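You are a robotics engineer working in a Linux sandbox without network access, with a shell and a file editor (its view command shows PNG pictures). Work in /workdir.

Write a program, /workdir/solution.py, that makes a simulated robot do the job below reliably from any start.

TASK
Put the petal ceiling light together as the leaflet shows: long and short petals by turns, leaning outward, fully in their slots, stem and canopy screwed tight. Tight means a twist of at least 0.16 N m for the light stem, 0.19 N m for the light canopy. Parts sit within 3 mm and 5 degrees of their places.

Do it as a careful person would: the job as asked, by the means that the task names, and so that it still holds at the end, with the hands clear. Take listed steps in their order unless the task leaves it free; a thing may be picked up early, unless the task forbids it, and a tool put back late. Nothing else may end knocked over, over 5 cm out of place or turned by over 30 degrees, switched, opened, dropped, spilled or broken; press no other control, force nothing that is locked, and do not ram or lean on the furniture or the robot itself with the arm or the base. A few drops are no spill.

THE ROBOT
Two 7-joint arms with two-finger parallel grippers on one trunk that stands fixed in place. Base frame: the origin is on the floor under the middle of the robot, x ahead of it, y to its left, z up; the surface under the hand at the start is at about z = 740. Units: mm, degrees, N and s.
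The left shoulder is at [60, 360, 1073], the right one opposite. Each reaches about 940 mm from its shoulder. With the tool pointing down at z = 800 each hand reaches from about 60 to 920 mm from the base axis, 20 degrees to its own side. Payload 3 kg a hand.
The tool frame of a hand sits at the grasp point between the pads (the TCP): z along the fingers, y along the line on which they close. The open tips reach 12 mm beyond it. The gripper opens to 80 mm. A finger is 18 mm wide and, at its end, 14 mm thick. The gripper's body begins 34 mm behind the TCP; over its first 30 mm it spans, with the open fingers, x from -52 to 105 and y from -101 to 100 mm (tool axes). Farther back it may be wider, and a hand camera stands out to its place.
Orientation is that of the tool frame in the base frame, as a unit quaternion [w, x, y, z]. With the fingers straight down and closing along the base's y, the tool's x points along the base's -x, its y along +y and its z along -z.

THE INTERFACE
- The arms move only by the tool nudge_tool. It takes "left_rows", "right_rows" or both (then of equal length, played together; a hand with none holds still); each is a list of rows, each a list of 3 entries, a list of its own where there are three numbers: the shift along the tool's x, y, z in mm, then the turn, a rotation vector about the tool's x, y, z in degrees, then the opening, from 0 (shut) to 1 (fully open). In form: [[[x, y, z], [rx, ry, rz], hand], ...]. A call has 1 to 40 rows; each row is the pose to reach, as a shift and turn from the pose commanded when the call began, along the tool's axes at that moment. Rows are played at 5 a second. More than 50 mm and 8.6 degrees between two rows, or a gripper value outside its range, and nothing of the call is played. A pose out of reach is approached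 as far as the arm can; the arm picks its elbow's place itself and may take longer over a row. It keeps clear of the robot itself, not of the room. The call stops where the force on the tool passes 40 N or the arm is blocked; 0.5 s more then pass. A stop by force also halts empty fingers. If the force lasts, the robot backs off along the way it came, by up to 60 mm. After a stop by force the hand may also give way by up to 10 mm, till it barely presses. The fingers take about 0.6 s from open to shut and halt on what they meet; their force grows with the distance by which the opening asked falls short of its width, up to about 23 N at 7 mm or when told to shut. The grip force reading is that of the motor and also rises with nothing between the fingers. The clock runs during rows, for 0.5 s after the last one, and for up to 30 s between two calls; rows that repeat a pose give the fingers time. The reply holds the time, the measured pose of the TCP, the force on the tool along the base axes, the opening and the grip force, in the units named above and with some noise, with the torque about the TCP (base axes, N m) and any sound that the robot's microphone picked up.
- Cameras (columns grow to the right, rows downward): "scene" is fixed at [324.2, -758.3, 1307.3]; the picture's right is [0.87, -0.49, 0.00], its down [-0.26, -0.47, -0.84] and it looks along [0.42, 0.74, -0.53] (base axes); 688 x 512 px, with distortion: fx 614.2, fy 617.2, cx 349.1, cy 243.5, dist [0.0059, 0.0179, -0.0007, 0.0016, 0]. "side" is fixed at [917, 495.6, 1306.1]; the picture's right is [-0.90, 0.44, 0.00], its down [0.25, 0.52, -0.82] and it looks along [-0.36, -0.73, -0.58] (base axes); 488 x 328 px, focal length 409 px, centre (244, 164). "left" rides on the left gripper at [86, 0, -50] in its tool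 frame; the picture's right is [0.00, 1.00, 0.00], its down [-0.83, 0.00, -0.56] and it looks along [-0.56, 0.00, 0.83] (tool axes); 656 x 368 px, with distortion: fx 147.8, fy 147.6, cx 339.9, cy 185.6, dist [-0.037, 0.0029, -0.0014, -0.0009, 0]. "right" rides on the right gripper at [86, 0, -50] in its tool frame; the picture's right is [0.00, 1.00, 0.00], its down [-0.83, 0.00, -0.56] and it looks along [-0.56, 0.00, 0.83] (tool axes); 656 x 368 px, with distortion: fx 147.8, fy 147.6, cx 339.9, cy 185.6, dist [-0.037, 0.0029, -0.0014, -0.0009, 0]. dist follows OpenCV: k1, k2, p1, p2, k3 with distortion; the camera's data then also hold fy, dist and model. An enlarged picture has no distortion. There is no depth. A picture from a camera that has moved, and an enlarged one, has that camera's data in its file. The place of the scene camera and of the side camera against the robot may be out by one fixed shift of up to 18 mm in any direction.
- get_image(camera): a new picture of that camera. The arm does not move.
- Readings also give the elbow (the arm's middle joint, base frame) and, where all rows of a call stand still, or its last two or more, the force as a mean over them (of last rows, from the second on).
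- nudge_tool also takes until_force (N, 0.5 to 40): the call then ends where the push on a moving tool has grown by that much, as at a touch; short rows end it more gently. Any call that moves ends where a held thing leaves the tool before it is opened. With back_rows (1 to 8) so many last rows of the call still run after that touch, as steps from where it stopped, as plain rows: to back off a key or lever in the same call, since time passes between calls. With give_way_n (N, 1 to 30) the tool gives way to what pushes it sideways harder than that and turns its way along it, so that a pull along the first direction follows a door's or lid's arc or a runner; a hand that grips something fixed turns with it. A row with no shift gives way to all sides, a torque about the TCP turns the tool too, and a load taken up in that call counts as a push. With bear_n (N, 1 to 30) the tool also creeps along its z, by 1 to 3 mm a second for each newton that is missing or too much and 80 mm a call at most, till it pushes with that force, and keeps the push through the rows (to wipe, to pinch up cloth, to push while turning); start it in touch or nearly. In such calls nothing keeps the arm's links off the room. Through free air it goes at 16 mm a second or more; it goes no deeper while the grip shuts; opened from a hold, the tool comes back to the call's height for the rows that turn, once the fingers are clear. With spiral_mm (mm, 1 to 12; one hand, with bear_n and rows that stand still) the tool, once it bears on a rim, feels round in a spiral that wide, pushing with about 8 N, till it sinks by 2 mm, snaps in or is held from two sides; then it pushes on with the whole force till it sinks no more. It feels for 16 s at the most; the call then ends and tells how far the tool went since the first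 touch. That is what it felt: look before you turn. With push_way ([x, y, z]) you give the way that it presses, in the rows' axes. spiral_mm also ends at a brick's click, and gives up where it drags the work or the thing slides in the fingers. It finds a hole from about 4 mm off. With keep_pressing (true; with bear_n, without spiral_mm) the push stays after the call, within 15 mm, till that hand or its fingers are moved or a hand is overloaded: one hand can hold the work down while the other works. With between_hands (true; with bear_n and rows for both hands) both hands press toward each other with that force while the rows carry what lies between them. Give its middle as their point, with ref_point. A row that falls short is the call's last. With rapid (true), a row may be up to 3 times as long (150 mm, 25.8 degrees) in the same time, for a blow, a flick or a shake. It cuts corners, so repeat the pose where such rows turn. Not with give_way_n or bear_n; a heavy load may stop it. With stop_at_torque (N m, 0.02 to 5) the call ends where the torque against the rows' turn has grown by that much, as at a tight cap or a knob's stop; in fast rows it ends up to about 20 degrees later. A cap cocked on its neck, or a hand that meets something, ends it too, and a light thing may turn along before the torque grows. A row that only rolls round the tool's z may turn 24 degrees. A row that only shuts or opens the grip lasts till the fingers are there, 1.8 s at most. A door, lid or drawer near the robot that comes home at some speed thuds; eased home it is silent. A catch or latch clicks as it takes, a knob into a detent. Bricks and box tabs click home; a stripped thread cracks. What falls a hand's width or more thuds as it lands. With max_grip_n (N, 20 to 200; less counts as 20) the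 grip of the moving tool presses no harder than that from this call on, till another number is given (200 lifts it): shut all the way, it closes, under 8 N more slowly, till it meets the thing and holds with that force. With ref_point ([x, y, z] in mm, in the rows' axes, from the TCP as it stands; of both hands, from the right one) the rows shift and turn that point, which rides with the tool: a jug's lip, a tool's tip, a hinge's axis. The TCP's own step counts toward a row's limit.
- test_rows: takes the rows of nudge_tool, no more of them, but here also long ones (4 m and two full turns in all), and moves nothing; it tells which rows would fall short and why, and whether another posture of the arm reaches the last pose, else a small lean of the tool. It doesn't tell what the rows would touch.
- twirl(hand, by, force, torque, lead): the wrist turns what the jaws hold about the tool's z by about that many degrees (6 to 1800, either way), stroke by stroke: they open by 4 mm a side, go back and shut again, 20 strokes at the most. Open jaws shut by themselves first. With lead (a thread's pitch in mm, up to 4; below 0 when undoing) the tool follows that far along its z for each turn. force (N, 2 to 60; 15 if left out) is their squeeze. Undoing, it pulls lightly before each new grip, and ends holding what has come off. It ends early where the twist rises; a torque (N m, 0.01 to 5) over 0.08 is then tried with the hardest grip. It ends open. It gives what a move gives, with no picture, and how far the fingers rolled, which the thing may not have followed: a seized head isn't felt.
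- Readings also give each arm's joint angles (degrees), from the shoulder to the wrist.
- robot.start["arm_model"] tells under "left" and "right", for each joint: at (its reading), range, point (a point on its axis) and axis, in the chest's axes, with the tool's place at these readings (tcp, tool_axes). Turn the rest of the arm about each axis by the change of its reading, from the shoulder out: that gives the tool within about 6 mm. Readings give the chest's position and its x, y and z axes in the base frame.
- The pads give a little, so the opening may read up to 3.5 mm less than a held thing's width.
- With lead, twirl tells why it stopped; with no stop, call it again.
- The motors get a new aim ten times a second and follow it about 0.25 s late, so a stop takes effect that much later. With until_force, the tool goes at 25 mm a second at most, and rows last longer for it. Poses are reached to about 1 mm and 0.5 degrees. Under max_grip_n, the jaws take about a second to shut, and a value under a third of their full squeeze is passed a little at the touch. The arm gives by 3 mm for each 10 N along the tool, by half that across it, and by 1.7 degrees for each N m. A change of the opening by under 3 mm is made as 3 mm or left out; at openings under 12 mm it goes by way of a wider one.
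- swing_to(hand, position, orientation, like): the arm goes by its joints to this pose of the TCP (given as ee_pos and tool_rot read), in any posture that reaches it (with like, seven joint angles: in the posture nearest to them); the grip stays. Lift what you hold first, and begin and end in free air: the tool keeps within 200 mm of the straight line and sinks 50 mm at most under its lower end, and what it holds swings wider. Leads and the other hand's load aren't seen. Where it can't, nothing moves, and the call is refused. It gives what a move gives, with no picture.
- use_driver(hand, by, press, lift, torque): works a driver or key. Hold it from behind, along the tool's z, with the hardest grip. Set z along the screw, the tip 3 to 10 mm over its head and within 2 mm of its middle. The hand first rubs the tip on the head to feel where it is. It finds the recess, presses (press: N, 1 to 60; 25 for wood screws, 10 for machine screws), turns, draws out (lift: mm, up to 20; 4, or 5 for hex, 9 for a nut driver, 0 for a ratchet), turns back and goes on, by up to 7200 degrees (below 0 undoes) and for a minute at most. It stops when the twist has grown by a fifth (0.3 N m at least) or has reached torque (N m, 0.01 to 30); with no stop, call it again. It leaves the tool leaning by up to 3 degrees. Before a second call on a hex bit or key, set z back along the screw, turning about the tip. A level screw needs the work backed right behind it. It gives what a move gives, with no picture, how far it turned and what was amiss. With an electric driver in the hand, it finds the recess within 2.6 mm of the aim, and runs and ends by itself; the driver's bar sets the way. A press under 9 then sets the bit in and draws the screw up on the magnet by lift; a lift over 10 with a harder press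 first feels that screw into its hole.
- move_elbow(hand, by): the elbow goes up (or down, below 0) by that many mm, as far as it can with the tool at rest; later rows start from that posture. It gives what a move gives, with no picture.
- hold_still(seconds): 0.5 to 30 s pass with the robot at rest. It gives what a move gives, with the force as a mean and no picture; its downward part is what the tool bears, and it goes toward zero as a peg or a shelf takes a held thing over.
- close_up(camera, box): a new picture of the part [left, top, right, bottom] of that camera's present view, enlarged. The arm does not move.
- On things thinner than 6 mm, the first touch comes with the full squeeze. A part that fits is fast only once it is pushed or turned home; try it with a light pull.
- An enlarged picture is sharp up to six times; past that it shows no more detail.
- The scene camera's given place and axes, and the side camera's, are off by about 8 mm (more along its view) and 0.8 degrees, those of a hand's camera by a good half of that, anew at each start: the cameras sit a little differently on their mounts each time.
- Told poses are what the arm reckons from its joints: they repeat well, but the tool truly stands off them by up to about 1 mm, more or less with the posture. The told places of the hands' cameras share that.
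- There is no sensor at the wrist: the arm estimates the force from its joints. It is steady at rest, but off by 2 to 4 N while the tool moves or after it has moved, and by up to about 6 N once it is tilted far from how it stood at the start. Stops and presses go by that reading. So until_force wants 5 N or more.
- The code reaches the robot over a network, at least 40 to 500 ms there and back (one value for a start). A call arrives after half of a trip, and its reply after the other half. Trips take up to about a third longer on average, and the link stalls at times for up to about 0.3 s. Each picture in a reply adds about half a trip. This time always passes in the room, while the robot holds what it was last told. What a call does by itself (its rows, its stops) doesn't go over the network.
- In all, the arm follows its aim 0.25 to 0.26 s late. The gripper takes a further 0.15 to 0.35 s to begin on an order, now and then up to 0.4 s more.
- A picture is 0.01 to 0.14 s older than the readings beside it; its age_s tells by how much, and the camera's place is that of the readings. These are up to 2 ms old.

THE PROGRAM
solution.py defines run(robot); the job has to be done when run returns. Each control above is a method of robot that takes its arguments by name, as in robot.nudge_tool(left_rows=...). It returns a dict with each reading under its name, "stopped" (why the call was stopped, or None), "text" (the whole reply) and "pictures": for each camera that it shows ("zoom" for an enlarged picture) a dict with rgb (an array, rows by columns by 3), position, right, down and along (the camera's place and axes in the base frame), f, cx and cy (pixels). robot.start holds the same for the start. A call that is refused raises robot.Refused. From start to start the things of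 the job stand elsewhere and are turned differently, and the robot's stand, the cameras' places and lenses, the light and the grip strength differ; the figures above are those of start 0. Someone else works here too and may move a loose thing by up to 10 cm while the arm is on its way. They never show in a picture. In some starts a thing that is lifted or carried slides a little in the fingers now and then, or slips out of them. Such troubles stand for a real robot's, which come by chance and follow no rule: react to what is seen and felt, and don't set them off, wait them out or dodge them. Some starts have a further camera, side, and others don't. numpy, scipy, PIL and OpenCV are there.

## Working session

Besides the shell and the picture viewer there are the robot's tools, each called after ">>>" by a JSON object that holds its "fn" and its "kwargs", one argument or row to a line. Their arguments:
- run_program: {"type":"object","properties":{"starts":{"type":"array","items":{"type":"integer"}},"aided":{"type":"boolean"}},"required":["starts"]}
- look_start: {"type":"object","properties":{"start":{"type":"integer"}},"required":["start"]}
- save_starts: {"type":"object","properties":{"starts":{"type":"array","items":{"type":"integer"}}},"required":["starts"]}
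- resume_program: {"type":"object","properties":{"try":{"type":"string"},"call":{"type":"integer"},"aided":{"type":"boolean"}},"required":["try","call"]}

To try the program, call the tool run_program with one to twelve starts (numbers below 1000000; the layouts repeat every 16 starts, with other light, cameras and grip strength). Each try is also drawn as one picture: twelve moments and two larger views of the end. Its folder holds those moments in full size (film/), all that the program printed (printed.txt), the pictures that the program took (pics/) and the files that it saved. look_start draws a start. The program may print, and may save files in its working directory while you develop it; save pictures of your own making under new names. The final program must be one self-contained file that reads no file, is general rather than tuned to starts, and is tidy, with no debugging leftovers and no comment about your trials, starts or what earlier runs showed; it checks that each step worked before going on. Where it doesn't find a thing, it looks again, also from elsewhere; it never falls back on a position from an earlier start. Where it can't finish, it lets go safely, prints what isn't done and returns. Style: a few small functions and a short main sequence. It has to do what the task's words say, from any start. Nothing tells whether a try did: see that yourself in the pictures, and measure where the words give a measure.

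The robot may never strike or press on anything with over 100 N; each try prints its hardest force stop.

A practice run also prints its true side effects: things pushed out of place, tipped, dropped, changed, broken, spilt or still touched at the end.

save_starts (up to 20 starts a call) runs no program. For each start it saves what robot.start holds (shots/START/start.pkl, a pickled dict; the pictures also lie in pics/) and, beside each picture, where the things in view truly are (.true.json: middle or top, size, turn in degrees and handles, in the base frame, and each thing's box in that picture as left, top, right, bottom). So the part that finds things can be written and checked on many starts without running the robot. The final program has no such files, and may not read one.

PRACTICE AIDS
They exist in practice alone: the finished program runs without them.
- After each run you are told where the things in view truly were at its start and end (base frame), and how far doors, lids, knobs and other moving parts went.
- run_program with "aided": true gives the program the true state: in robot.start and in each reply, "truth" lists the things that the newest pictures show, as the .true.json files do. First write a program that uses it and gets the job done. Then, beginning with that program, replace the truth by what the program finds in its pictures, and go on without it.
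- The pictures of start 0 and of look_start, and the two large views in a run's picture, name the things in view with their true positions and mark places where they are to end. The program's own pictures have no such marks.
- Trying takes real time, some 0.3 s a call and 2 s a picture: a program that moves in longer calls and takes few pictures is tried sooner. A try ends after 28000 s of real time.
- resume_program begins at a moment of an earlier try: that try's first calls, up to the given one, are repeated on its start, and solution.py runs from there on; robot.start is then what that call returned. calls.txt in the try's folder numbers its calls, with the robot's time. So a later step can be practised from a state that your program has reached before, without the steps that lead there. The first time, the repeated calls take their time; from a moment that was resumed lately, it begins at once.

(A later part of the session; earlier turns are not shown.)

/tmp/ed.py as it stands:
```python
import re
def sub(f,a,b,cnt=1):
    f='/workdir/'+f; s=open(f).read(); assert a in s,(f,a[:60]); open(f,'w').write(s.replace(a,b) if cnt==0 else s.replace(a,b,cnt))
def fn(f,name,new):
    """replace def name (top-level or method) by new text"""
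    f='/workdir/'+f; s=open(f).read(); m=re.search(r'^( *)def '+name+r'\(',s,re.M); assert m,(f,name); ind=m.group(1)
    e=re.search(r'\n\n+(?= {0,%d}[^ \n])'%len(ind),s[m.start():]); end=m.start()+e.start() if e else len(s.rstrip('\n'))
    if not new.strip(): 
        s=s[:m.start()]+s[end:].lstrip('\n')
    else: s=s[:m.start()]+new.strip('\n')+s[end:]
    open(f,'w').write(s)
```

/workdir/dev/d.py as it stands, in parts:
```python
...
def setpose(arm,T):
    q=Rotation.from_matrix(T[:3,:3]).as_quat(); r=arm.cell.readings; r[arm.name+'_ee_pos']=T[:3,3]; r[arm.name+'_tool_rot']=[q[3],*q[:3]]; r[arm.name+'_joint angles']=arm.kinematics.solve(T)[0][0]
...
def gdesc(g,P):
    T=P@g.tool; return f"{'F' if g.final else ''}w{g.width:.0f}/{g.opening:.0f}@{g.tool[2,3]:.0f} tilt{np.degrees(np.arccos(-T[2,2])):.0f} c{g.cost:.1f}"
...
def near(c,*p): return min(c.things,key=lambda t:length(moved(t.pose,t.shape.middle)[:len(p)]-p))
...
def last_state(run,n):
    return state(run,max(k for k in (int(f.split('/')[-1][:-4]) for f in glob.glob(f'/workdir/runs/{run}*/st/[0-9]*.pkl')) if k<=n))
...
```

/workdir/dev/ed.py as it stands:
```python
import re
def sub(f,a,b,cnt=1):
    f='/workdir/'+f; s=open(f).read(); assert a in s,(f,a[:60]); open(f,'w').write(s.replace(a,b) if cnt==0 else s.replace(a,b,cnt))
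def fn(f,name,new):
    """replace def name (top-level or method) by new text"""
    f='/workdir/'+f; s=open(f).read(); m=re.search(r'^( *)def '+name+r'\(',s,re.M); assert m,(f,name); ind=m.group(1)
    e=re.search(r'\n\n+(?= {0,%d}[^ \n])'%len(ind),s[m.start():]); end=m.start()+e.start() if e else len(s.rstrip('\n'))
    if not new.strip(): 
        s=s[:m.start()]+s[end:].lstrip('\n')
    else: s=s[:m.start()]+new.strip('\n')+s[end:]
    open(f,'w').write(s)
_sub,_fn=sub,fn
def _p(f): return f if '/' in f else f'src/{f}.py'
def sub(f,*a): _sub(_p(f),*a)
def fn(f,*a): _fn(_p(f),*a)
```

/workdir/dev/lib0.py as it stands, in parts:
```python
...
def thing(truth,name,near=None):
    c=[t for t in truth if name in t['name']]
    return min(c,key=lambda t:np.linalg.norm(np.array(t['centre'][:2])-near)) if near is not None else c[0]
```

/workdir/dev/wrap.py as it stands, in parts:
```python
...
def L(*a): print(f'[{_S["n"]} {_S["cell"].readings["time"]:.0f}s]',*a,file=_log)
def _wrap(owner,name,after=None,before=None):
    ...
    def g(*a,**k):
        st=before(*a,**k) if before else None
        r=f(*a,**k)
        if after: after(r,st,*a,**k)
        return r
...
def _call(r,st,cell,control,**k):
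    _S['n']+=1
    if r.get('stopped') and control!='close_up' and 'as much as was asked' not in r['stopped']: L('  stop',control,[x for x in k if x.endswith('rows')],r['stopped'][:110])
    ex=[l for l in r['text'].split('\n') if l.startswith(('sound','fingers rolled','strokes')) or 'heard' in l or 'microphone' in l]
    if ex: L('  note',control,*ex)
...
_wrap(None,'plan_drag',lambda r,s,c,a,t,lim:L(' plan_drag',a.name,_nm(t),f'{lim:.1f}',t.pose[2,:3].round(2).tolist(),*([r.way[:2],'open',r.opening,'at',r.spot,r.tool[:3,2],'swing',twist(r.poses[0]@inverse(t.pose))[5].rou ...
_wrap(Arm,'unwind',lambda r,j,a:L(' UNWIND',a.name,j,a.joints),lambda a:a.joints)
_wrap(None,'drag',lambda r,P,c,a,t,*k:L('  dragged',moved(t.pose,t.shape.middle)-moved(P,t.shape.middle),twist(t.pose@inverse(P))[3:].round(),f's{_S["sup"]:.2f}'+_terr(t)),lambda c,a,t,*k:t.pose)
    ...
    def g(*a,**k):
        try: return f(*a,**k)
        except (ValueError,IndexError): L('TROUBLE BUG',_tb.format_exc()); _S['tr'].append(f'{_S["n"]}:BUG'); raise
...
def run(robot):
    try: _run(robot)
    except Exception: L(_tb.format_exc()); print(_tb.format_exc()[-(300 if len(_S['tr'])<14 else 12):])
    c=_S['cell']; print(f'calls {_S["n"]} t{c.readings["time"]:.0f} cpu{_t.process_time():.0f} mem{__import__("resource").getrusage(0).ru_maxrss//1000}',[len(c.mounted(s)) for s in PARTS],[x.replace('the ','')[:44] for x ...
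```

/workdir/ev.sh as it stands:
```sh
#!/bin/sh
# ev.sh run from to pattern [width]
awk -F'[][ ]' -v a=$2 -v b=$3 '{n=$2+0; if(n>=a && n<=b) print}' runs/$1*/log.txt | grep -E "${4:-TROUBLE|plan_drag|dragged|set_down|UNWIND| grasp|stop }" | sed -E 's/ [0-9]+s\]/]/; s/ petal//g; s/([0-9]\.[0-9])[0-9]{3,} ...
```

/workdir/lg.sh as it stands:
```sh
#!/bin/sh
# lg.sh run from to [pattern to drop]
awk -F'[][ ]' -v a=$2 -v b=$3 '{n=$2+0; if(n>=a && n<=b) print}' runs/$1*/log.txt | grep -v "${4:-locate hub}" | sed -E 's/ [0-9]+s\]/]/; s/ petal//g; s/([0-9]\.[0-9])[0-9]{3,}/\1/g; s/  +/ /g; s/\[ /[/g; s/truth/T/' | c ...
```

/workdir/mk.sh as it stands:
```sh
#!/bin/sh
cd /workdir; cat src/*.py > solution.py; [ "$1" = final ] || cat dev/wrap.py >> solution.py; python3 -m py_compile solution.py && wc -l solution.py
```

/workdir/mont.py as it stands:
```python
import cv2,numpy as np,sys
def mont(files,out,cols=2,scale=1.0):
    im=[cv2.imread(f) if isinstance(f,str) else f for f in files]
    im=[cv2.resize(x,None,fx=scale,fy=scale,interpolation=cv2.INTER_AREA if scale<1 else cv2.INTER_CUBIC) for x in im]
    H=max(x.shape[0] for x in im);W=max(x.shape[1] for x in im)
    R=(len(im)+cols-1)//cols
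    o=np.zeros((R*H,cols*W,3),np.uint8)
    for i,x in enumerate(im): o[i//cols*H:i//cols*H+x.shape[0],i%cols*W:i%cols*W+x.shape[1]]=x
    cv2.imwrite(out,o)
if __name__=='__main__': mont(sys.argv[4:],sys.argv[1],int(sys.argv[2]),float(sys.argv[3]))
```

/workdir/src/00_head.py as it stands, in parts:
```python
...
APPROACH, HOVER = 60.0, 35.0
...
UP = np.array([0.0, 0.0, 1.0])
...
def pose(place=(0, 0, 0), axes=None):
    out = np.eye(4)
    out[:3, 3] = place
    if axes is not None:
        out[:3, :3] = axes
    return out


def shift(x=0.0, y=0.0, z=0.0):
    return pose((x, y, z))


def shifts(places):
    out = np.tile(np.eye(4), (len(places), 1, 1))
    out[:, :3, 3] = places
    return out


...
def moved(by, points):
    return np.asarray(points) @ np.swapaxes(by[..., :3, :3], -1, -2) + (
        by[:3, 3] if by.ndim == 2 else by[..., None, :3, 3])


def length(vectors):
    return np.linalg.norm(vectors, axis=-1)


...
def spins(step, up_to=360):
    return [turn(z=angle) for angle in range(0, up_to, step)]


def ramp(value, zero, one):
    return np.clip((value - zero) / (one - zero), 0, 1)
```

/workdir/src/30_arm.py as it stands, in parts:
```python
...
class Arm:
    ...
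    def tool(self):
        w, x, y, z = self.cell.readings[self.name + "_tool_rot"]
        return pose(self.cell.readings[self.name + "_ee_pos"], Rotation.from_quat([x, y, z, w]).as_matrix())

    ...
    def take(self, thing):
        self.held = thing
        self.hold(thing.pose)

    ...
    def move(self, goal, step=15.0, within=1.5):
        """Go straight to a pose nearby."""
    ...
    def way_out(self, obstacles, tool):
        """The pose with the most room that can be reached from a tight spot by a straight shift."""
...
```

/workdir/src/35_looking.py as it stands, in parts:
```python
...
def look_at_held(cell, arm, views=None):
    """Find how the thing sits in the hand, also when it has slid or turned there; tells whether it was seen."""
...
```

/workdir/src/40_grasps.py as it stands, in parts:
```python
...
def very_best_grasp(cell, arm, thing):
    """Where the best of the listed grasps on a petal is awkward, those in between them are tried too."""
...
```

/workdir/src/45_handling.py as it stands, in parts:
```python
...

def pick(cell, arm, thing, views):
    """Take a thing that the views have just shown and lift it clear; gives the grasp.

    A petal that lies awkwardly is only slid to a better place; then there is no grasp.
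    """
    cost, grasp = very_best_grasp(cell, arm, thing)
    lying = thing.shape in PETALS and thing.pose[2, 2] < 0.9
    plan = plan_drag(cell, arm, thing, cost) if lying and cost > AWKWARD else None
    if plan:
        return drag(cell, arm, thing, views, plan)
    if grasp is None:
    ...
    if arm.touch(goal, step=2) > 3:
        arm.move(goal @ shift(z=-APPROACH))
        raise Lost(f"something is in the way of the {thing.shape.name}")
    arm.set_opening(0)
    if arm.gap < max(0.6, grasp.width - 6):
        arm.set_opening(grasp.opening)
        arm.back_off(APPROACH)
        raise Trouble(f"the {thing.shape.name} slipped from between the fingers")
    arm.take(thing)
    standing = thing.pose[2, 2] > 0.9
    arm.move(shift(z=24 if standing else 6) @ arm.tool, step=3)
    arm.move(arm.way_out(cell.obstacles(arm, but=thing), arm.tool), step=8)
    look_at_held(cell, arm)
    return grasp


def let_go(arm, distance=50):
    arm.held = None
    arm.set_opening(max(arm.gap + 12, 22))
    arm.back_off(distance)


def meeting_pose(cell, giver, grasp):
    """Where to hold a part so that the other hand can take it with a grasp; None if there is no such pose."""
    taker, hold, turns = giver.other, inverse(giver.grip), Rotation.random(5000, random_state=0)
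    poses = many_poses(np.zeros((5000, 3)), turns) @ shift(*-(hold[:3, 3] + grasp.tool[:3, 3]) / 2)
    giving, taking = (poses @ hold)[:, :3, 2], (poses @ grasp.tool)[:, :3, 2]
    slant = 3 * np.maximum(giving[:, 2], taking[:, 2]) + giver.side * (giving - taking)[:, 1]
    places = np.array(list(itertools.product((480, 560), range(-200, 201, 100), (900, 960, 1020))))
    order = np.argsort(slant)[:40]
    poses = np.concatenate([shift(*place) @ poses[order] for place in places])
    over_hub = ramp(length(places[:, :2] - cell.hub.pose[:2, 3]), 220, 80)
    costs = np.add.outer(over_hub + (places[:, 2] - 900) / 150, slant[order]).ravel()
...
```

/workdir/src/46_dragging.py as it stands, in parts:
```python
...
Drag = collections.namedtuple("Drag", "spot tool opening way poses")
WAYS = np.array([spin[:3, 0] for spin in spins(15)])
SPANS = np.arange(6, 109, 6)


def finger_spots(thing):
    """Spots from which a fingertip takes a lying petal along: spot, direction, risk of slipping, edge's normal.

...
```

```bash
cd /workdir && python3 mont.py v/a.png 1 1.5 runs/030_start140/o/0366_sh.jpg runs/030_start140/o/0369_sh.jpg; grep -h -i "plant" runs/030_start140/*.txt | grep -v "^\[" | cut -c1-300 | head -5; python3 - <<'EOF'
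import json,glob
for f in sorted(glob.glob('/workdir/runs/030_start140/pics/*.true.json'))[:3]: print(f)
EOF
```

```text
(no output)
```

View /workdir/v/a.png

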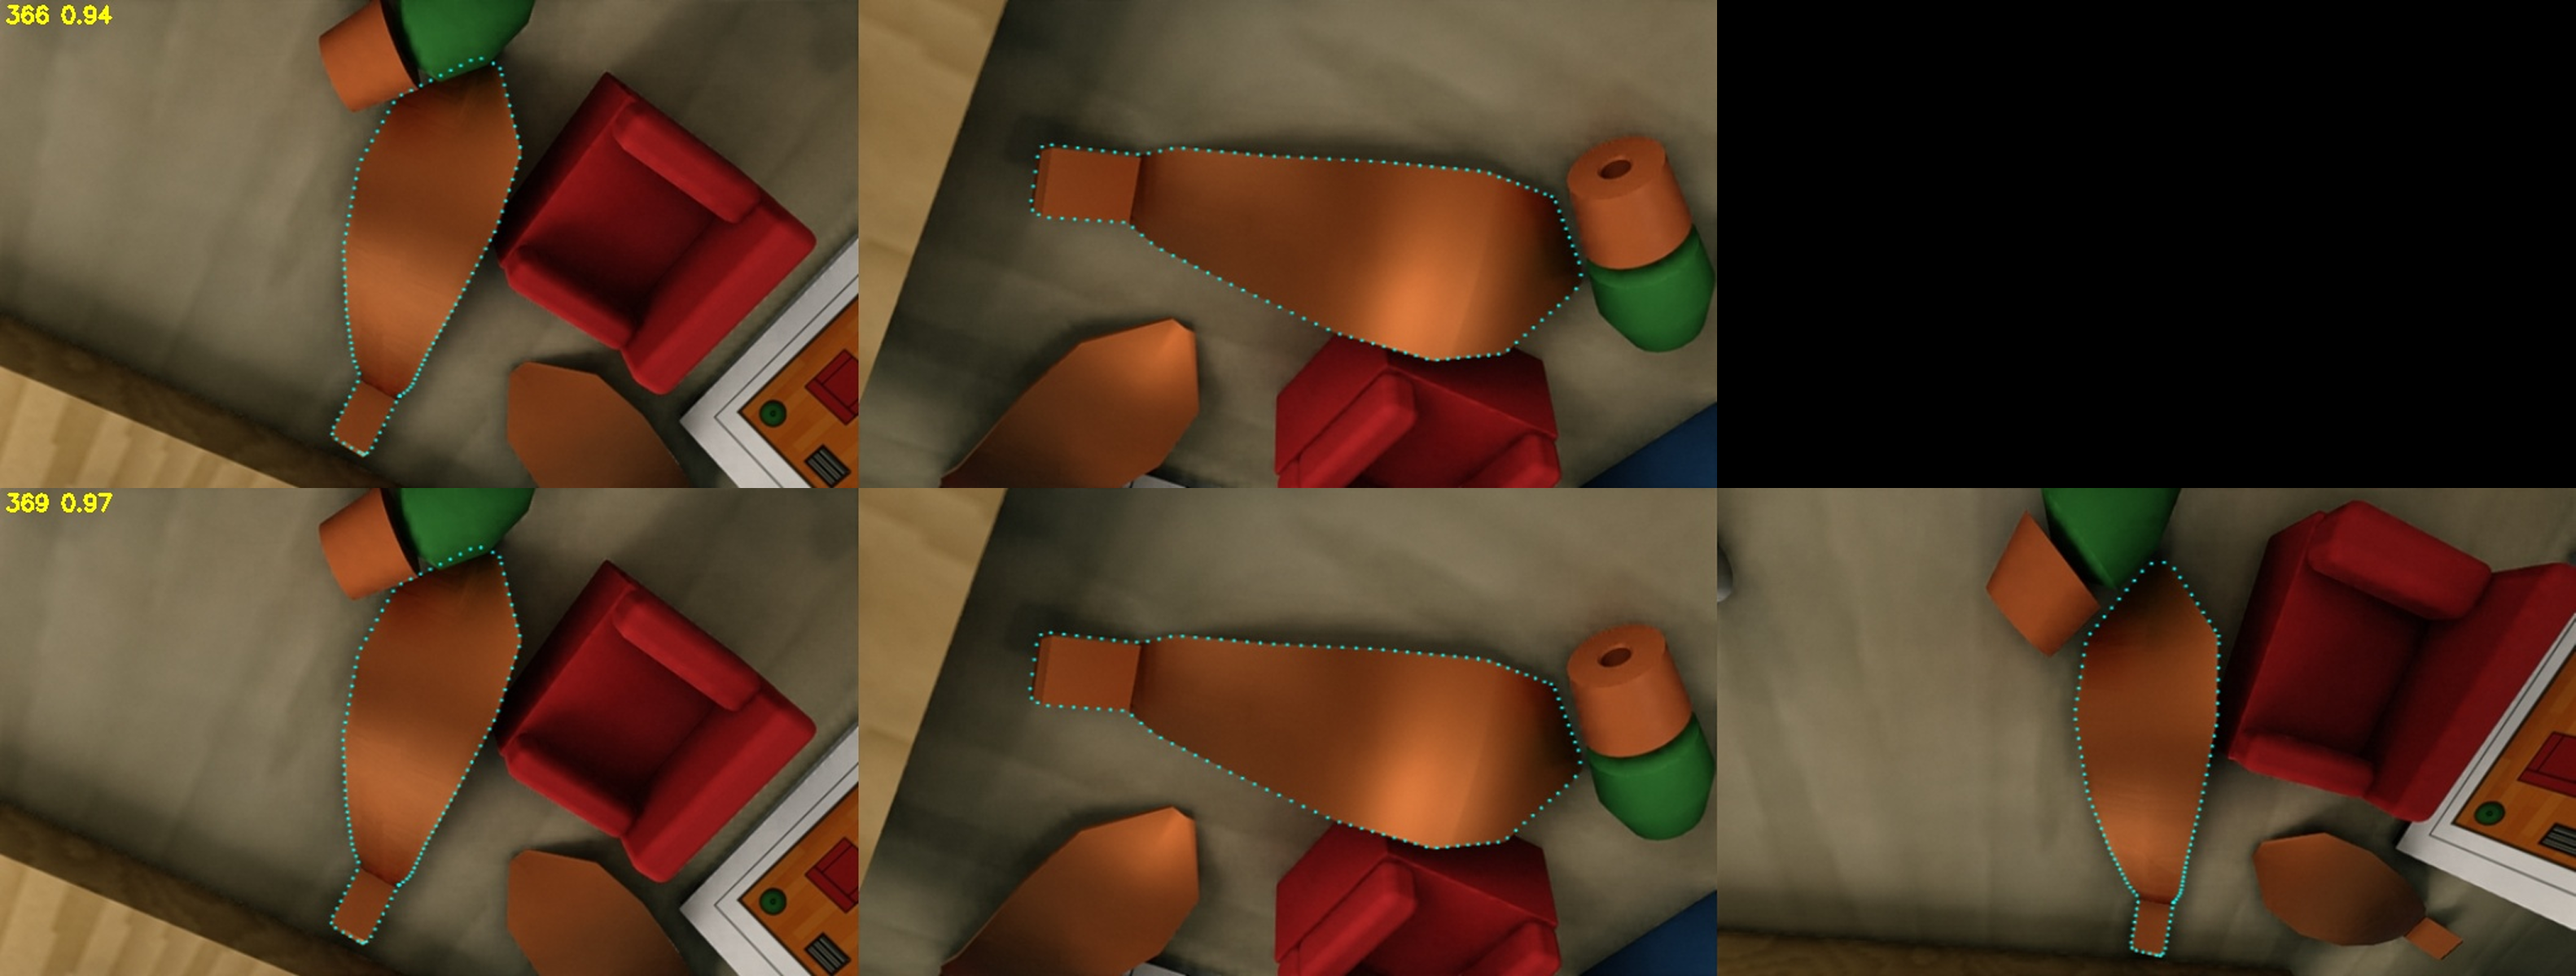

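```bash
cd /workdir/dev && cat > p.py <<'EOF'
from ed import *
sub('45_handling','''    arm.take(thing)
    standing = thing.pose[2, 2] > 0.9
    arm.move(shift(z=24 if standing else 6) @ arm.tool, step=3)
    arm.move(arm.way_out(cell.obstacles(arm, but=thing), arm.tool), step=8)
    look_at_held(cell, arm)
    return grasp
''','''    arm.take(thing)
    lift(cell, arm)
    look_at_held(cell, arm)
    return grasp


def drawn_aside(arm, obstacles):
    """The tool's pose with the held thing a little way from under the edges of what it lies against."""
    slides = shifts(np.r_[[(0, 0, 0)], 8 * WAYS] + 1.5 * UP)
    swept = np.vstack([moved(arm.held.pose, arm.held.shape.probe) + rise * UP for rise in (0, 8, 16, 24)])
    crowding = (ramp(obstacles.tree.query(moved(slides, swept), distance_upper_bound=11)[0], 10, 0) ** 2).sum(1)
    room = arm.room(obstacles, slides @ arm.tool)
    crowding[1:] += np.where(room[1:] > min(room[0], 1.2) - 0.1, 1, np.inf)
    return slides[crowding.argmin()] @ arm.tool


def lift(cell, arm):
    """Bring what has just been taken out of its slot, or off the table, and then into the open."""
    obstacles, upright = cell.obstacles(arm, but=arm.held), arm.held.pose[2, 2] > 0.9
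    if not upright:
        arm.move(drawn_aside(arm, obstacles), step=2, within=2)
    arm.move(shift(z=24 if upright else 6) @ arm.tool, step=3)
    arm.move(arm.way_out(obstacles, arm.tool), step=8)
''')
sub('46_dragging','''WAYS = np.array([spin[:3, 0] for spin in spins(15)])
''','')
sub('45_handling','''parts

def pick(''','''parts

WAYS = np.array([spin[:3, 0] for spin in spins(15)])


def pick(''')
sub('dev/wrap.py',"_wrap(Arm,'unwind'","""_wrap(None,'drawn_aside',lambda r,s,a,o:length(r[:2,3]-a.tool[:2,3])>1 and L('  aside',r[:2,3]-a.tool[:2,3]))
_wrap(Arm,'unwind'""")
sub('dev/wrap.py',"    _S['n']+=1\n","    _S['n']+=1; _S['elb']=_S.get('elb',0)+(control=='move_elbow')\n")
sub('dev/wrap.py',"""print(f'calls {_S["n"]} ""","""print(f'calls {_S["n"]} elb{_S.get("elb")} """)
EOF
python3 p.py; cat > t30.py <<'EOF'
from d import *
for run,n,xy in(('030_start140',362,(746,341)),('030_start135',307,(865,274)),('030_start133',957,(857,182)),('030_start135',307,(722,301))):
    c=last_state(run,n); th=near(c,*xy); a=c.arms[1]; cost,g=very_best_grasp(c,a,th)
    if not g: print('none'); continue
    setpose(a,th.pose@g.tool); c.readings['left_finger_gap']=g.width; a.take(th); ob=c.obstacles(a,but=th); T=drawn_aside(a,ob); print(run,gdesc(g,th.pose),(T-a.tool)[:3,3],(a.way_out(ob,shift(z=6)@T)-T)[:3,3])
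EOF
python3 t30.py; cd ..; ./mk.sh
```

```text
030_start140 w13/25@-15 tilt8 c1.7 [-5.66 -5.66  1.5 ] [  0.   0. 136.]
030_start135 w36/48@28 tilt12 c2.4 [8.  0.  1.5] [-65.     0.   118.58]
030_start133 w37/49@34 tilt9 c1.8 [8.  0.  1.5] [ 0.  0. 14.]
none
2366 solution.py
```

>>> {"fn": "run_program", "kwargs": {
  "starts": [145,147,149,150,151,156,157,158],
  "aided": true
}}

```text
start 145: the program ran to its end; ended at 3282 s after 1523 calls; force stops 0; side effects: none; picture: runs/034_start145/film.png
truly, at the start (base frame, mm): ceiling light hub middle [597.0, -24.0, 772.0], turned -98.0 degrees; long brass petal middle [519.0, -331.0, 746.0], turned 97.0 degrees; long brass petal middle [674.0, -198.0, 767.0], turned -171.0 degrees; long brass petal middle [735.0, -292.0, 813.0], turned -90.0 degrees; long brass petal middle [797.0, -292.0, 813.0], turned -90.0 degrees; long brass petal middle [782.0, -442.0, 746.0], turned 56.0 degrees; short copper petal middle [803.0, 180.0, 797.0], turned 98.0 degrees; short copper petal middle [742.0, 171.0, 797.0], turned 98.0 degrees; short copper petal middle [681.0, 162.0, 797.0], turned 98.0 degrees; short copper petal middle [740.0, 42.0, 748.0], turned 120.0 degrees; short copper petal middle [552.0, 163.0, 773.0], turned -54.0 degrees; opal light ring middle [733.0, -103.0, 755.0], turned -4.0 degrees; light stem middle [840.0, -80.0, 817.0], turned 90.0 degrees; light canopy middle [840.0, -160.0, 766.0], turned 90.0 degrees; miniature lamp middle [685.0, 275.0, 757.0], turned -94.0 degrees; copper petal block middle [680.0, 164.0, 751.0], turned 98.0 degrees
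truly, at the end (base frame, mm): ceiling light hub middle [598.0, -25.0, 772.0], turned -100.0 degrees; long brass petal middle [673.0, -13.0, 818.0], turned 8.0 degrees; long brass petal middle [530.0, 11.0, 818.0], turned 153.0 degrees; long brass petal middle [543.0, -78.0, 818.0], turned -136.0 degrees; long brass petal middle [610.0, 50.0, 818.0], turned 80.0 degrees; long brass petal middle [632.0, -93.0, 818.0], turned -64.0 degrees; short copper petal middle [656.0, -55.0, 801.0], turned -27.0 degrees; short copper petal middle [587.0, -90.0, 801.0], turned -100.0 degrees; short copper petal middle [532.0, -35.0, 801.0], turned -172.0 degrees; short copper petal middle [644.0, 22.0, 801.0], turned 44.0 degrees; short copper petal middle [568.0, 34.0, 801.0], turned 117.0 degrees; opal light ring middle [597.0, -24.0, 781.0], turned 160.0 degrees; light stem middle [598.0, -25.0, 865.0], turned -26.0 degrees; light canopy middle [757.0, 107.0, 768.0], turned 73.0 degrees; copper petal block middle [680.0, 165.0, 751.0], turned 99.0 degrees; miniature plant middle [755.0, 265.0, 764.0], turned -83.0 degrees
 'too many'

calls 1523 elb35 t3281 cpu584 mem383 [1, 5, 5, 1, 0] ['889:canopy is not in right hand', '958:canopy is not in left hand', '976:right arm has no clear way', '1021:canopy is not where it was', '1070:canopy is not where it was', '1122:canopy is not where it was', '1170:canopy is not where it was', '1222:canopy is not where it was', '1270:canopy is not where it was', '1322:canopy is not where it was', '1371:canopy is not where it was', '1423:canopy is not where it was']

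start 147: the program ran to its end; ended at 2273 s after 1018 calls; force stops 0; side effects: none; picture: runs/034_start147/film.png
truly, at the start (base frame, mm): ceiling light hub middle [688.0, -16.0, 772.0], turned -91.0 degrees; long brass petal middle [548.0, -193.0, 746.0], turned 83.0 degrees; long brass petal middle [668.0, -166.0, 746.0], turned 10.0 degrees; long brass petal middle [711.0, -274.0, 813.0], turned -88.0 degrees; long brass petal middle [773.0, -271.0, 813.0], turned -88.0 degrees; long brass petal middle [835.0, -269.0, 813.0], turned -88.0 degrees; short copper petal middle [807.0, 230.0, 773.0], turned -120.0 degrees; short copper petal middle [735.0, 75.0, 748.0], turned -36.0 degrees; short copper petal middle [717.0, 216.0, 797.0], turned 84.0 degrees; short copper petal middle [655.0, 222.0, 797.0], turned 84.0 degrees; short copper petal middle [591.0, 283.0, 751.0], turned 52.0 degrees; opal light ring middle [575.0, 44.0, 755.0], turned 65.0 degrees; light stem middle [840.0, -30.0, 817.0], turned 90.0 degrees; light canopy middle [821.0, -122.0, 766.0], turned -135.0 degrees; miniature lamp middle [685.0, 325.0, 757.0], turned -94.0 degrees; copper petal block middle [717.0, 218.0, 751.0], turned 84.0 degrees
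truly, at the end (base frame, mm): ceiling light hub middle [684.0, -13.0, 772.0], turned -104.0 degrees; long brass petal middle [665.0, -86.0, 818.0], turned -104.0 degrees; long brass petal middle [743.0, 36.0, 818.0], turned 40.0 degrees; long brass petal middle [656.0, 58.0, 818.0], turned 112.0 degrees; long brass petal middle [608.0, -17.0, 818.0], turned -176.0 degrees; long brass petal middle [748.0, -53.0, 818.0], turned -32.0 degrees; short copper petal middle [700.0, 51.0, 801.0], turned 76.0 degrees; short copper petal middle [708.0, -74.0, 801.0], turned -68.0 degrees; short copper petal middle [628.0, 23.0, 801.0], turned 148.0 degrees; short copper petal middle [633.0, -55.0, 801.0], turned -140.0 degrees; short copper petal middle [750.0, -8.0, 801.0], turned 4.0 degrees; opal light ring middle [684.0, -13.0, 781.0], turned 107.0 degrees; light stem middle [684.0, -13.0, 865.0], turned -71.0 degrees; light canopy middle [684.0, -13.0, 944.0], turned 16.0 degrees
calls 1018 elb32 t2273 cpu408 mem382 [1, 5, 5, 1, 1] ['283:right arm has no clear way', '434:short petal cannot be passed to other ha']

start 149: the program ran to its end; ended at 2512 s after 1115 calls; force stops 0; side effects: none; picture: runs/034_start149/film.png
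truly, at the start (base frame, mm): ceiling light hub middle [669.0, -119.0, 772.0], turned -101.0 degrees; long brass petal middle [480.0, -263.0, 751.0], turned 99.0 degrees; long brass petal middle [563.0, -327.0, 753.0], turned -149.0 degrees; long brass petal middle [676.0, -289.0, 813.0], turned -95.0 degrees; long brass petal middle [738.0, -295.0, 813.0], turned -95.0 degrees; long brass petal middle [799.0, -301.0, 813.0], turned -95.0 degrees; short copper petal middle [882.0, 159.0, 748.0], turned 96.0 degrees; short copper petal middle [747.0, 122.0, 797.0], turned 90.0 degrees; short copper petal middle [685.0, 122.0, 797.0], turned 90.0 degrees; short copper petal middle [606.0, 238.0, 746.0], turned -158.0 degrees; short copper petal middle [458.0, 115.0, 746.0], turned -169.0 degrees; opal light ring middle [484.0, -60.0, 755.0], turned -134.0 degrees; light stem middle [790.0, -80.0, 817.0], turned 90.0 degrees; light canopy middle [780.0, -146.0, 766.0], turned -11.0 degrees; copper petal block middle [685.0, 125.0, 751.0], turned 90.0 degrees; miniature plant middle [705.0, 265.0, 764.0], turned -83.0 degrees
truly, at the end (base frame, mm): ceiling light hub middle [671.0, -117.0, 772.0], turned -122.0 degrees; long brass petal middle [745.0, -134.0, 818.0], turned -14.0 degrees; long brass petal middle [711.0, -52.0, 818.0], turned 58.0 degrees; long brass petal middle [601.0, -145.0, 818.0], turned -158.0 degrees; long brass petal middle [622.0, -59.0, 818.0], turned 130.0 degrees; long brass petal middle [677.0, -193.0, 818.0], turned -86.0 degrees; short copper petal middle [732.0, -91.0, 801.0], turned 22.0 degrees; short copper petal middle [607.0, -101.0, 801.0], turned 166.0 degrees; short copper petal middle [666.0, -51.0, 801.0], turned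 94.0 degrees; short copper petal middle [714.0, -167.0, 801.0], turned -50.0 degrees; short copper petal middle [637.0, -173.0, 801.0], turned -122.0 degrees; opal light ring middle [671.0, -116.0, 781.0], turned -67.0 degrees; light stem middle [671.0, -117.0, 865.0], turned -43.0 degrees; light canopy middle [671.0, -117.0, 944.0], turned 107.0 degrees; miniature orange cushion middle [555.0, 450.0, 753.0], turned -92.0 degrees
calls 1115 elb11 t2512 cpu469 mem420 [1, 5, 5, 1, 1] ['478:left arm has no clear way', '726:long petal is not in right hand']

start 150: the program ran to its end; ended at 2545 s after 1108 calls; force stops 0; side effects: none; picture: runs/034_start150/film.png
truly, at the start (base frame, mm): ceiling light hub middle [361.0, -302.0, 772.0], turned -71.0 degrees; long brass petal middle [472.0, -326.0, 753.0], turned -107.0 degrees; long brass petal middle [515.0, -266.0, 813.0], turned -75.0 degrees; long brass petal middle [575.0, -251.0, 813.0], turned -75.0 degrees; long brass petal middle [635.0, -432.0, 746.0], turned -50.0 degrees; long brass petal middle [695.0, -220.0, 813.0], turned -75.0 degrees; short copper petal middle [735.0, 119.0, 797.0], turned 93.0 degrees; short copper petal middle [673.0, 115.0, 797.0], turned 93.0 degrees; short copper petal middle [611.0, 111.0, 797.0], turned 93.0 degrees; short copper petal middle [549.0, 108.0, 797.0], turned 93.0 degrees; short copper petal middle [547.0, -37.0, 746.0], turned -24.0 degrees; opal light ring middle [690.0, -14.0, 755.0], turned 144.0 degrees; light stem middle [785.0, -102.0, 817.0], turned 91.0 degrees; light canopy middle [797.0, -175.0, 766.0], turned -174.0 degrees; copper petal block middle [611.0, 114.0, 751.0], turned 93.0 degrees; miniature lamp middle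 [635.0, 275.0, 757.0], turned -94.0 degrees
truly, at the end (base frame, mm): ceiling light hub middle [364.0, -305.0, 772.0], turned -85.0 degrees; long brass petal middle [324.0, -370.0, 818.0], turned -121.0 degrees; long brass petal middle [434.0, -275.0, 818.0], turned 23.0 degrees; long brass petal middle [357.0, -229.0, 818.0], turned 95.0 degrees; long brass petal middle [290.0, -287.0, 818.0], turned 167.0 degrees; long brass petal middle [413.0, -363.0, 818.0], turned -49.0 degrees; short copper petal middle [303.0, -330.0, 801.0], turned -157.0 degrees; short copper petal middle [398.0, -249.0, 801.0], turned 59.0 degrees; short copper petal middle [321.0, -255.0, 801.0], turned 131.0 degrees; short copper petal middle [369.0, -371.0, 801.0], turned -85.0 degrees; short copper petal middle [428.0, -320.0, 801.0], turned -13.0 degrees; opal light ring middle [364.0, -305.0, 781.0], turned -178.0 degrees; light stem middle [364.0, -305.0, 865.0], turned 118.0 degrees; light canopy middle [364.0, -305.0, 944.0], turned -10.0 degrees; miniature orange cushion middle [555.0, 450.0, 753.0], turned -92.0 degrees
calls 1108 elb25 t2545 cpu499 mem491 [1, 5, 5, 1, 1] ['654:long petal is not where it was', '782:left arm falls short']

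start 151: the program ran to its end; ended at 3766 s after 1429 calls; force stops 0; side effects: none; picture: runs/034_start151/film.png
truly, at the start (base frame, mm): ceiling light hub middle [589.0, 22.0, 772.0], turned -85.0 degrees; long brass petal middle [492.0, -227.0, 748.0], turned -114.0 degrees; long brass petal middle [550.0, -121.0, 748.0], turned 69.0 degrees; long brass petal middle [719.0, -70.0, 748.0], turned 170.0 degrees; long brass petal middle [747.0, -192.0, 813.0], turned -90.0 degrees; long brass petal middle [809.0, -192.0, 813.0], turned -90.0 degrees; short copper petal middle [864.0, 275.0, 747.0], turned 82.0 degrees; short copper petal middle [722.0, 302.0, 748.0], turned 14.0 degrees; short copper petal middle [621.0, 131.0, 746.0], turned 0.0 degrees; short copper petal middle [579.0, 223.0, 773.0], turned 87.0 degrees; short copper petal middle [419.0, 266.0, 746.0], turned -103.0 degrees; opal light ring middle [728.0, 79.0, 755.0], turned 171.0 degrees; light stem middle [790.0, 20.0, 817.0], turned 90.0 degrees; light canopy middle [790.0, -60.0, 766.0], turned 90.0 degrees; miniature lamp middle [635.0, 375.0, 757.0], turned -94.0 degrees; copper petal block middle [685.0, 225.0, 751.0], turned 90.0 degrees
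truly, at the end (base frame, mm): ceiling light hub middle [590.0, 19.0, 772.0], turned -100.0 degrees; long brass petal middle [623.0, -50.0, 818.0], turned -64.0 degrees; long brass petal middle [535.0, -34.0, 818.0], turned -136.0 degrees; long brass petal middle [666.0, 29.0, 818.0], turned 8.0 degrees; long brass petal middle [523.0, 55.0, 818.0], turned 152.0 degrees; long brass petal middle [604.0, 94.0, 818.0], turned 80.0 degrees; short copper petal middle [562.0, 78.0, 801.0], turned 116.0 degrees; short copper petal middle [648.0, -13.0, 801.0], turned -28.0 degrees; short copper petal middle [579.0, -46.0, 801.0], turned -100.0 degrees; short copper petal middle [638.0, 64.0, 801.0], turned 44.0 degrees; short copper petal middle [525.0, 10.0, 801.0], turned -172.0 degrees; opal light ring middle [591.0, 18.0, 781.0], turned 116.0 degrees; light stem middle [590.0, 19.0, 865.0], turned -129.0 degrees; light canopy middle [590.0, 19.0, 944.0], turned -97.0 degrees; miniature orange cushion middle [555.0, 550.0, 753.0], turned -92.0 degrees; miniature yellow cushion middle [565.0, 475.0, 753.0], turned -91.0 degrees
calls 1429 elb29 t3766 cpu945 mem432 [1, 5, 5, 1, 1] ['110:ring has been moved', '917:long petal slipped from between fingers', '933:long petal slipped from between fingers', '954:long petal slipped from between fingers', '1144:long petal slipped from between fingers']

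start 156: the program ran to its end; ended at 2886 s after 1308 calls; force stops 0; side effects: none; picture: runs/034_start156/film.png
truly, at the start (base frame, mm): ceiling light hub middle [672.0, 61.0, 772.0], turned 17.0 degrees; long brass petal middle [548.0, -285.0, 746.0], turned 145.0 degrees; long brass petal middle [619.0, -128.0, 764.0], turned -142.0 degrees; long brass petal middle [655.0, -204.0, 813.0], turned -93.0 degrees; long brass petal middle [716.0, -207.0, 813.0], turned -93.0 degrees; long brass petal middle [778.0, -211.0, 813.0], turned -93.0 degrees; short copper petal middle [846.0, 314.0, 746.0], turned 165.0 degrees; short copper petal middle [745.0, 342.0, 748.0], turned 142.0 degrees; short copper petal middle [691.0, 165.0, 748.0], turned -139.0 degrees; short copper petal middle [451.0, 77.0, 746.0], turned -36.0 degrees; short copper petal middle [519.0, 193.0, 748.0], turned 133.0 degrees; opal light ring middle [790.0, 100.0, 763.0], turned 90.0 degrees; light stem middle [790.0, 20.0, 817.0], turned 90.0 degrees; light canopy middle [790.0, -60.0, 766.0], turned 90.0 degrees; brass petal block middle [655.0, -196.0, 751.0], turned -93.0 degrees; miniature lamp middle [635.0, 375.0, 757.0], turned -94.0 degrees
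truly, at the end (base frame, mm): ceiling light hub middle [673.0, 59.0, 772.0], turned 5.0 degrees; long brass petal middle [730.0, 109.0, 818.0], turned 41.0 degrees; long brass petal middle [738.0, 20.0, 818.0], turned -31.0 degrees; long brass petal middle [597.0, 52.0, 818.0], turned -175.0 degrees; long brass petal middle [643.0, 129.0, 818.0], turned 113.0 degrees; long brass petal middle [655.0, -15.0, 818.0], turned -103.0 degrees; short copper petal middle [688.0, 123.0, 801.0], turned 77.0 degrees; short copper petal middle [738.0, 64.0, 801.0], turned 5.0 degrees; short copper petal middle [698.0, -2.0, 801.0], turned -67.0 degrees; short copper petal middle [623.0, 16.0, 801.0], turned -139.0 degrees; short copper petal middle [616.0, 93.0, 801.0], turned 149.0 degrees; opal light ring middle [673.0, 58.0, 781.0], turned 40.0 degrees; light stem middle [673.0, 59.0, 865.0], turned 163.0 degrees; light canopy middle [673.0, 59.0, 944.0], turned -31.0 degrees; miniature orange cushion middle [555.0, 550.0, 753.0], turned -92.0 degrees; miniature yellow cushion middle [565.0, 475.0, 753.0], turned -91.0 degrees
calls 1308 elb43 t2886 cpu737 mem443 [1, 5, 5, 1, 1] ['582:short petal cannot be passed to other ha', '935:long petal is not where it was']

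start 157: the program ran to its end; ended at 3371 s after 1535 calls; force stops 0; side effects: none; picture: runs/034_start157/film.png
truly, at the start (base frame, mm): ceiling light hub middle [508.0, -98.0, 772.0], turned -177.0 degrees; long brass petal middle [611.0, -507.0, 760.0], turned -41.0 degrees; long brass petal middle [636.0, -199.0, 746.0], turned -146.0 degrees; long brass petal middle [691.0, -392.0, 813.0], turned -68.0 degrees; long brass petal middle [749.0, -369.0, 813.0], turned -68.0 degrees; long brass petal middle [806.0, -346.0, 813.0], turned -68.0 degrees; short copper petal middle [859.0, 72.0, 797.0], turned 90.0 degrees; short copper petal middle [861.0, 175.0, 746.0], turned 64.0 degrees; short copper petal middle [735.0, 72.0, 797.0], turned 90.0 degrees; short copper petal middle [624.0, -20.0, 746.0], turned -30.0 degrees; short copper petal middle [578.0, 72.0, 753.0], turned 147.0 degrees; opal light ring middle [586.0, 186.0, 755.0], turned -58.0 degrees; light stem middle [783.0, -149.0, 817.0], turned 86.0 degrees; light canopy middle [778.0, -229.0, 766.0], turned 86.0 degrees; miniature lamp middle [685.0, 225.0, 757.0], turned -94.0 degrees; copper petal block middle [735.0, 75.0, 751.0], turned 90.0 degrees
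truly, at the end (base frame, mm): ceiling light hub middle [510.0, -98.0, 772.0], turned 177.0 degrees; long brass petal middle [530.0, -172.0, 818.0], turned -75.0 degrees; long brass petal middle [504.0, 220.0, 756.0], turned 18.0 degrees; long brass petal middle [537.0, -27.0, 818.0], turned 69.0 degrees; long brass petal middle [451.0, -50.0, 818.0], turned 141.0 degrees; long brass petal middle [446.0, -140.0, 818.0], turned -147.0 degrees; short copper petal middle [562.0, -139.0, 801.0], turned -39.0 degrees; short copper petal middle [493.0, -35.0, 801.0], turned 105.0 degrees; short copper petal middle [486.0, -160.0, 801.0], turned -111.0 degrees; short copper petal middle [444.0, -95.0, 801.0], turned 177.0 degrees; short copper petal middle [565.0, -62.0, 801.0], turned 33.0 degrees; opal light ring middle [510.0, -98.0, 781.0], turned 14.0 degrees; light stem middle [510.0, -98.0, 865.0], turned 61.0 degrees; light canopy middle [510.0, -98.0, 944.0], turned 58.0 degrees; copper petal block middle [735.0, 75.0, 751.0], turned 90.0 degrees; miniature plant middle [755.0, 215.0, 764.0], turned -83.0 degrees
 'too many'

calls 1535 elb19 t3370 cpu553 mem399 [1, 5, 4, 1, 1] ['989:no slot for a long petal can be reached', '1031:no slot for a long petal can be reached', '1073:no slot for a long petal can be reached', '1115:no slot for a long petal can be reached', '1157:no slot for a long petal can be reached', '1199:no slot for a long petal can be reached', '1241:no slot for a long petal can be reached', '1283:no slot for a long petal can be reached', '1325:no slot for a long petal can be reached', '1367:no slot for a long petal can be reached', '1409:no slot for a long petal can be reached', '1451:no slot for a long petal can be reached']

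start 158: the program ran to its end; ended at 2490 s after 1026 calls; force stops 0; side effects: none; picture: runs/034_start158/film.png
truly, at the start (base frame, mm): ceiling light hub middle [568.0, -3.0, 772.0], turned 21.0 degrees; long brass petal middle [451.0, -187.0, 746.0], turned -36.0 degrees; long brass petal middle [673.0, -142.0, 813.0], turned -90.0 degrees; long brass petal middle [778.0, -220.0, 746.0], turned -154.0 degrees; long brass petal middle [797.0, -142.0, 813.0], turned -90.0 degrees; long brass petal middle [859.0, -142.0, 813.0], turned -90.0 degrees; short copper petal middle [814.0, 275.0, 797.0], turned 81.0 degrees; short copper petal middle [753.0, 285.0, 797.0], turned 81.0 degrees; short copper petal middle [733.0, 109.0, 748.0], turned -5.0 degrees; short copper petal middle [662.0, 97.0, 746.0], turned 39.0 degrees; short copper petal middle [560.0, 95.0, 746.0], turned 29.0 degrees; opal light ring middle [734.0, 24.0, 755.0], turned 64.0 degrees; light stem middle [840.0, 70.0, 817.0], turned 90.0 degrees; light canopy middle [840.0, -10.0, 766.0], turned 90.0 degrees; copper petal block middle [692.0, 297.0, 751.0], turned 81.0 degrees; brass petal block middle [735.0, -134.0, 751.0], turned -90.0 degrees
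truly, at the end (base frame, mm): ceiling light hub middle [568.0, -3.0, 772.0], turned 10.0 degrees; long brass petal middle [515.0, -58.0, 818.0], turned -134.0 degrees; long brass petal middle [604.0, -70.0, 818.0], turned -62.0 degrees; long brass petal middle [643.0, 10.0, 818.0], turned 10.0 degrees; long brass petal middle [500.0, 30.0, 818.0], turned 154.0 degrees; long brass petal middle [578.0, 72.0, 818.0], turned 82.0 degrees; short copper petal middle [503.0, -15.0, 801.0], turned -170.0 degrees; short copper petal middle [537.0, 55.0, 801.0], turned 118.0 degrees; short copper petal middle [614.0, 44.0, 801.0], turned 46.0 degrees; short copper petal middle [627.0, -32.0, 801.0], turned -26.0 degrees; short copper petal middle [559.0, -69.0, 801.0], turned -98.0 degrees; opal light ring middle [568.0, -4.0, 781.0], turned -112.0 degrees; light stem middle [568.0, -3.0, 865.0], turned -66.0 degrees; light canopy middle [568.0, -3.0, 944.0], turned -156.0 degrees; miniature orange cushion middle [605.0, 600.0, 753.0], turned -92.0 degrees
calls 1026 elb22 t2489 cpu392 mem383 [1, 5, 5, 1, 1] []
```

```bash
cd /workdir; ./lg.sh 034_start145 870 1075 | cut -c1-170 | head -70
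```

```text
[870] done [('ri', 1), ('sh', 5), ('lo', 5), ('st', 1), ('ca', 0)] cpu387
[870] INSTALL canopy
[870] chose mount canopy[660 -460 758] right
[875] locate canopy[661 -460 758] [0.6 0.2 -0.1 0.1 -0.1 0. ] s0.84 T[0.5 -0.8 0.2]
[875] grasp Fw56/70@29 tilt0 c0.0 0.1
[883] touch left [0.1 0. -0.3] [0.1, 0.9, 0.5]
[884] closed right 55.2 [-0.2, 0.9, 0.5]
[887] held right 0 True [0. -0.9 0.2 0. 0.1 -0. ] s0.81 gap55.2 T[1. -1. 0.3]
[889] stop nudge_tool ['right_rows'] stopped in row 13 (right hand): the held thing left the tool; the commanded pose is now the measur
[889] note nudge_tool heard: thud
[889] TROUBLE Lost the canopy is not in the right hand @ insert travel follow_route follow play lose
[931] stock cpu22 hub:1 rack:2 board:1 leaflet:2 ring:1 stem:1 canopy:1 short:5 long:5 clutter 27689
[931] canopy[395 -159 758]
[931] INSTALL canopy
[931] chose mount canopy[395 -159 758] left
[940] locate canopy[396 -160 758] [1. 0.5 -0.2 0. -0. -0. ] s0.86 T[0.2 0.6 0.1]
[940] grasp w56/70@22 tilt0 c5.2 9.4
[949] touch left [-0.7 0.5 -0.7] [-0.5, -0.7, -0.8]
[950] closed left 54.6 [-0.4, -0.8, -0.9]
[954] held left 0 True [-0.7 0. -0.8 -2.2 -0.3 0. ] s0.55 gap54.6 T[0.4 0.3 -0.1]
[954] meet Fw56/70@29 tilt94 c0.0 [480.6 -174.4 961.9] giver [0. -1. -0.1] taker [0. 1. 0.1]
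[958] stop nudge_tool ['left_rows'] stopped in row 6 (left hand): the held thing left the tool; the commanded pose is now the measured 
[958] note nudge_tool heard: thud
[958] TROUBLE Lost the canopy is not in the left hand @ hand_over meet travel follow_route follow play lose
[976] TROUBLE Lost the right arm has no clear way @ take_stock take_stock survey travel follow_route route
[1015] stock cpu22 hub:1 rack:2 board:1 leaflet:2 ring:1 stem:1 canopy:1 short:5 long:5 clutter 25884
[1015] canopy[768 107 762]
[1015] INSTALL canopy
[1015] chose mount canopy[768 107 762] left
[1021] TROUBLE Lost the canopy is not where it was @ assemble install mount examine locate
[1063] stock cpu11 hub:1 rack:2 board:1 leaflet:2 ring:1 stem:1 canopy:1 short:5 long:5 clutter 27353
[1063] canopy[768 107 762]
[1063] INSTALL canopy
[1063] chose mount canopy[768 107 762] left
[1070] TROUBLE Lost the canopy is not where it was @ assemble install mount examine locate
```

```bash
cd /workdir && ./ev.sh 034_start157 560 1040 "INSTALL|chose|inserted|seat |check|TROUBLE|set_down|stock|hub_follows" 150 | head -80
```

```text
[574] inserted [-0. -0.4 -0. ] 0.1 144.0
[582] seat 1.5 [-0.5 0.2 0.1] 2.2
[582] INSTALL long
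[582] chose mount long[807 -347 813] right
[619] inserted [0.2 0.2 -0. ] 0.0 -144.0
[628] seat 1.5 [-0.4 -0.1 0.2] 2.1
[628] INSTALL long
[628] chose mount long[637 -199 745] right
[691] inserted [0.8 -0. -0. ] 0.1 0.0
[699] seat 1.5 [-0.4 -0.1 -0.3] 2.1
[699] INSTALL long
[699] chose mount long[611 -508 761] right
[770] inserted [0.1 -0.6 -0.2] 0.2 -72.0
[778] seat 1.5 [-0.3 -0.4 -0.5] 2.0
[789] check short [0.2 -0.3 -0.1] 2.2 s0.94
[789] check short [0.4 -0.8 -0.2] 1.0 s0.94
[789] check short [-0.6 -0.2 0.2] 2.1 s0.94
[789] check short [-0.3 -0.3 0.3] 2.0 s0.99
[789] check short [-0. -0.2 0.1] 2.2 s0.96
[789] check long [-0.7 -0.5 -0.1] 2.1 s0.94
[789] check long [-0.7 -0.8 -0.1] 2.5 s0.94
[789] check long [-1.2 -0.1 -0.1] 2.3 s0.88
[789] check long [-0.4 -0.2 0.3] 2.2 s0.84
[789] check long [0. -0.1 -0.5] 2.0 s0.92
[789] INSTALL stem
[789] chose mount stem[784 -150 817] right
[825] inserted [-0.5 0.3 8. ] 0.0 0.0
[837] seat 1.5 [-0.4 0.2 -0.3] 0.0
[863] hub_follows False [-0.2 0.1 -0. 0. -0. -0. ] [507.9 -98.7 914.8] [0.11, 0.01, 0.03]
[865] INSTALL canopy
[865] chose mount canopy[779 -230 765] right
[898] inserted [-0.4 0.4 6.1] 0.1 -15.0
[910] seat 1.5 [-0.4 0. 0.3] 0.0
[933] hub_follows True [1.4 -0.3 -0. -0. -0. -5.5] [509.4 -97.9 955. ] [-0.17, -0.02, 0.48]
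[949] check short [0.1 -1.6 0.8] 4.5 s0.90
[949] check short [-1.7 -1.3 0.8] 2.7 s0.95
[949] check short [-0.3 -0.7 1.1] 2.7 s0.82
[949] check short [-1.1 -2.1 0.7] 2.1 s0.93
[949] check short [-0.1 -2. 0.7] 3.4 s0.93
[949] check long [-2.8 -1.1 1.1] 3.0 s0.97
[949] check long [-1.8 -2.8 0.7] 4.4 s0.97
[949] check long [-1.1 -1. 0.5] 2.7 s0.80
[949] check long [-0.4 -1. 0.7] 3.2 s0.72
[949] check long [0.5 -1.5 0.4] 3.9 s0.76
[949] INSTALL long
[949] chose move_aside long[585 -101 818] left
[969] set_down long[589 -102 934]
[981] INSTALL long
[981] seat 12 [-1.7 0.2 0.7] 2.8
[981] chose mount long[530 -170 818] left
[989] seat 1.5 [-0.5 0. -0.4] 2.3
[989] seat 1.5 [-0.5 0. -0.4] 2.3
[989] INSTALL long
[989] TROUBLE Lost no slot for a long can be reached
[1031] stock cpu11 hub:1 rack:2 board:1 leaflet:2 ring:1 stem:1 canopy:1 short:5 long:5 clutter 29925
[1031] INSTALL long
[1031] TROUBLE Lost no slot for a long can be reached
```

```bash
cd /workdir && python3 mont.py v/a.png 1 1 runs/034_start145/o/1021_ca.jpg runs/034_start145/o/1070_ca.jpg runs/034_start145/o/0954_ca.jpg; ls runs/034_start145/o | tail -8 | tr '\n' ' '; cat runs/034_start145/log.txt | grep -A1 stock | tail -12 | cut -c1-80
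```

```text
1170_ca.jpg 1222_ca.jpg 1270_ca.jpg 1322_ca.jpg 1371_ca.jpg 1423_ca.jpg 1471_ca.jpg 1523_ca.jpg --
[1364 2948s] stock cpu8 hub:1 rack:2 board:1 leaflet:2 ring:1 stem:1 canopy:1 sh
[1364 2948s]     canopy[769 105 762]
--
[1413 3039s] stock cpu10 hub:1 rack:2 board:1 leaflet:2 ring:1 stem:1 canopy:1 s
[1413 3039s]     canopy[769 106 763]
--
[1464 3150s] stock cpu8 hub:1 rack:2 board:1 leaflet:2 ring:1 stem:1 canopy:1 sh
[1464 3150s]     canopy[769 106 762]
--
[1513 3244s] stock cpu9 hub:1 rack:2 board:1 leaflet:2 ring:1 stem:1 canopy:1 sh
[1513 3244s]     canopy[768 105 763]
```

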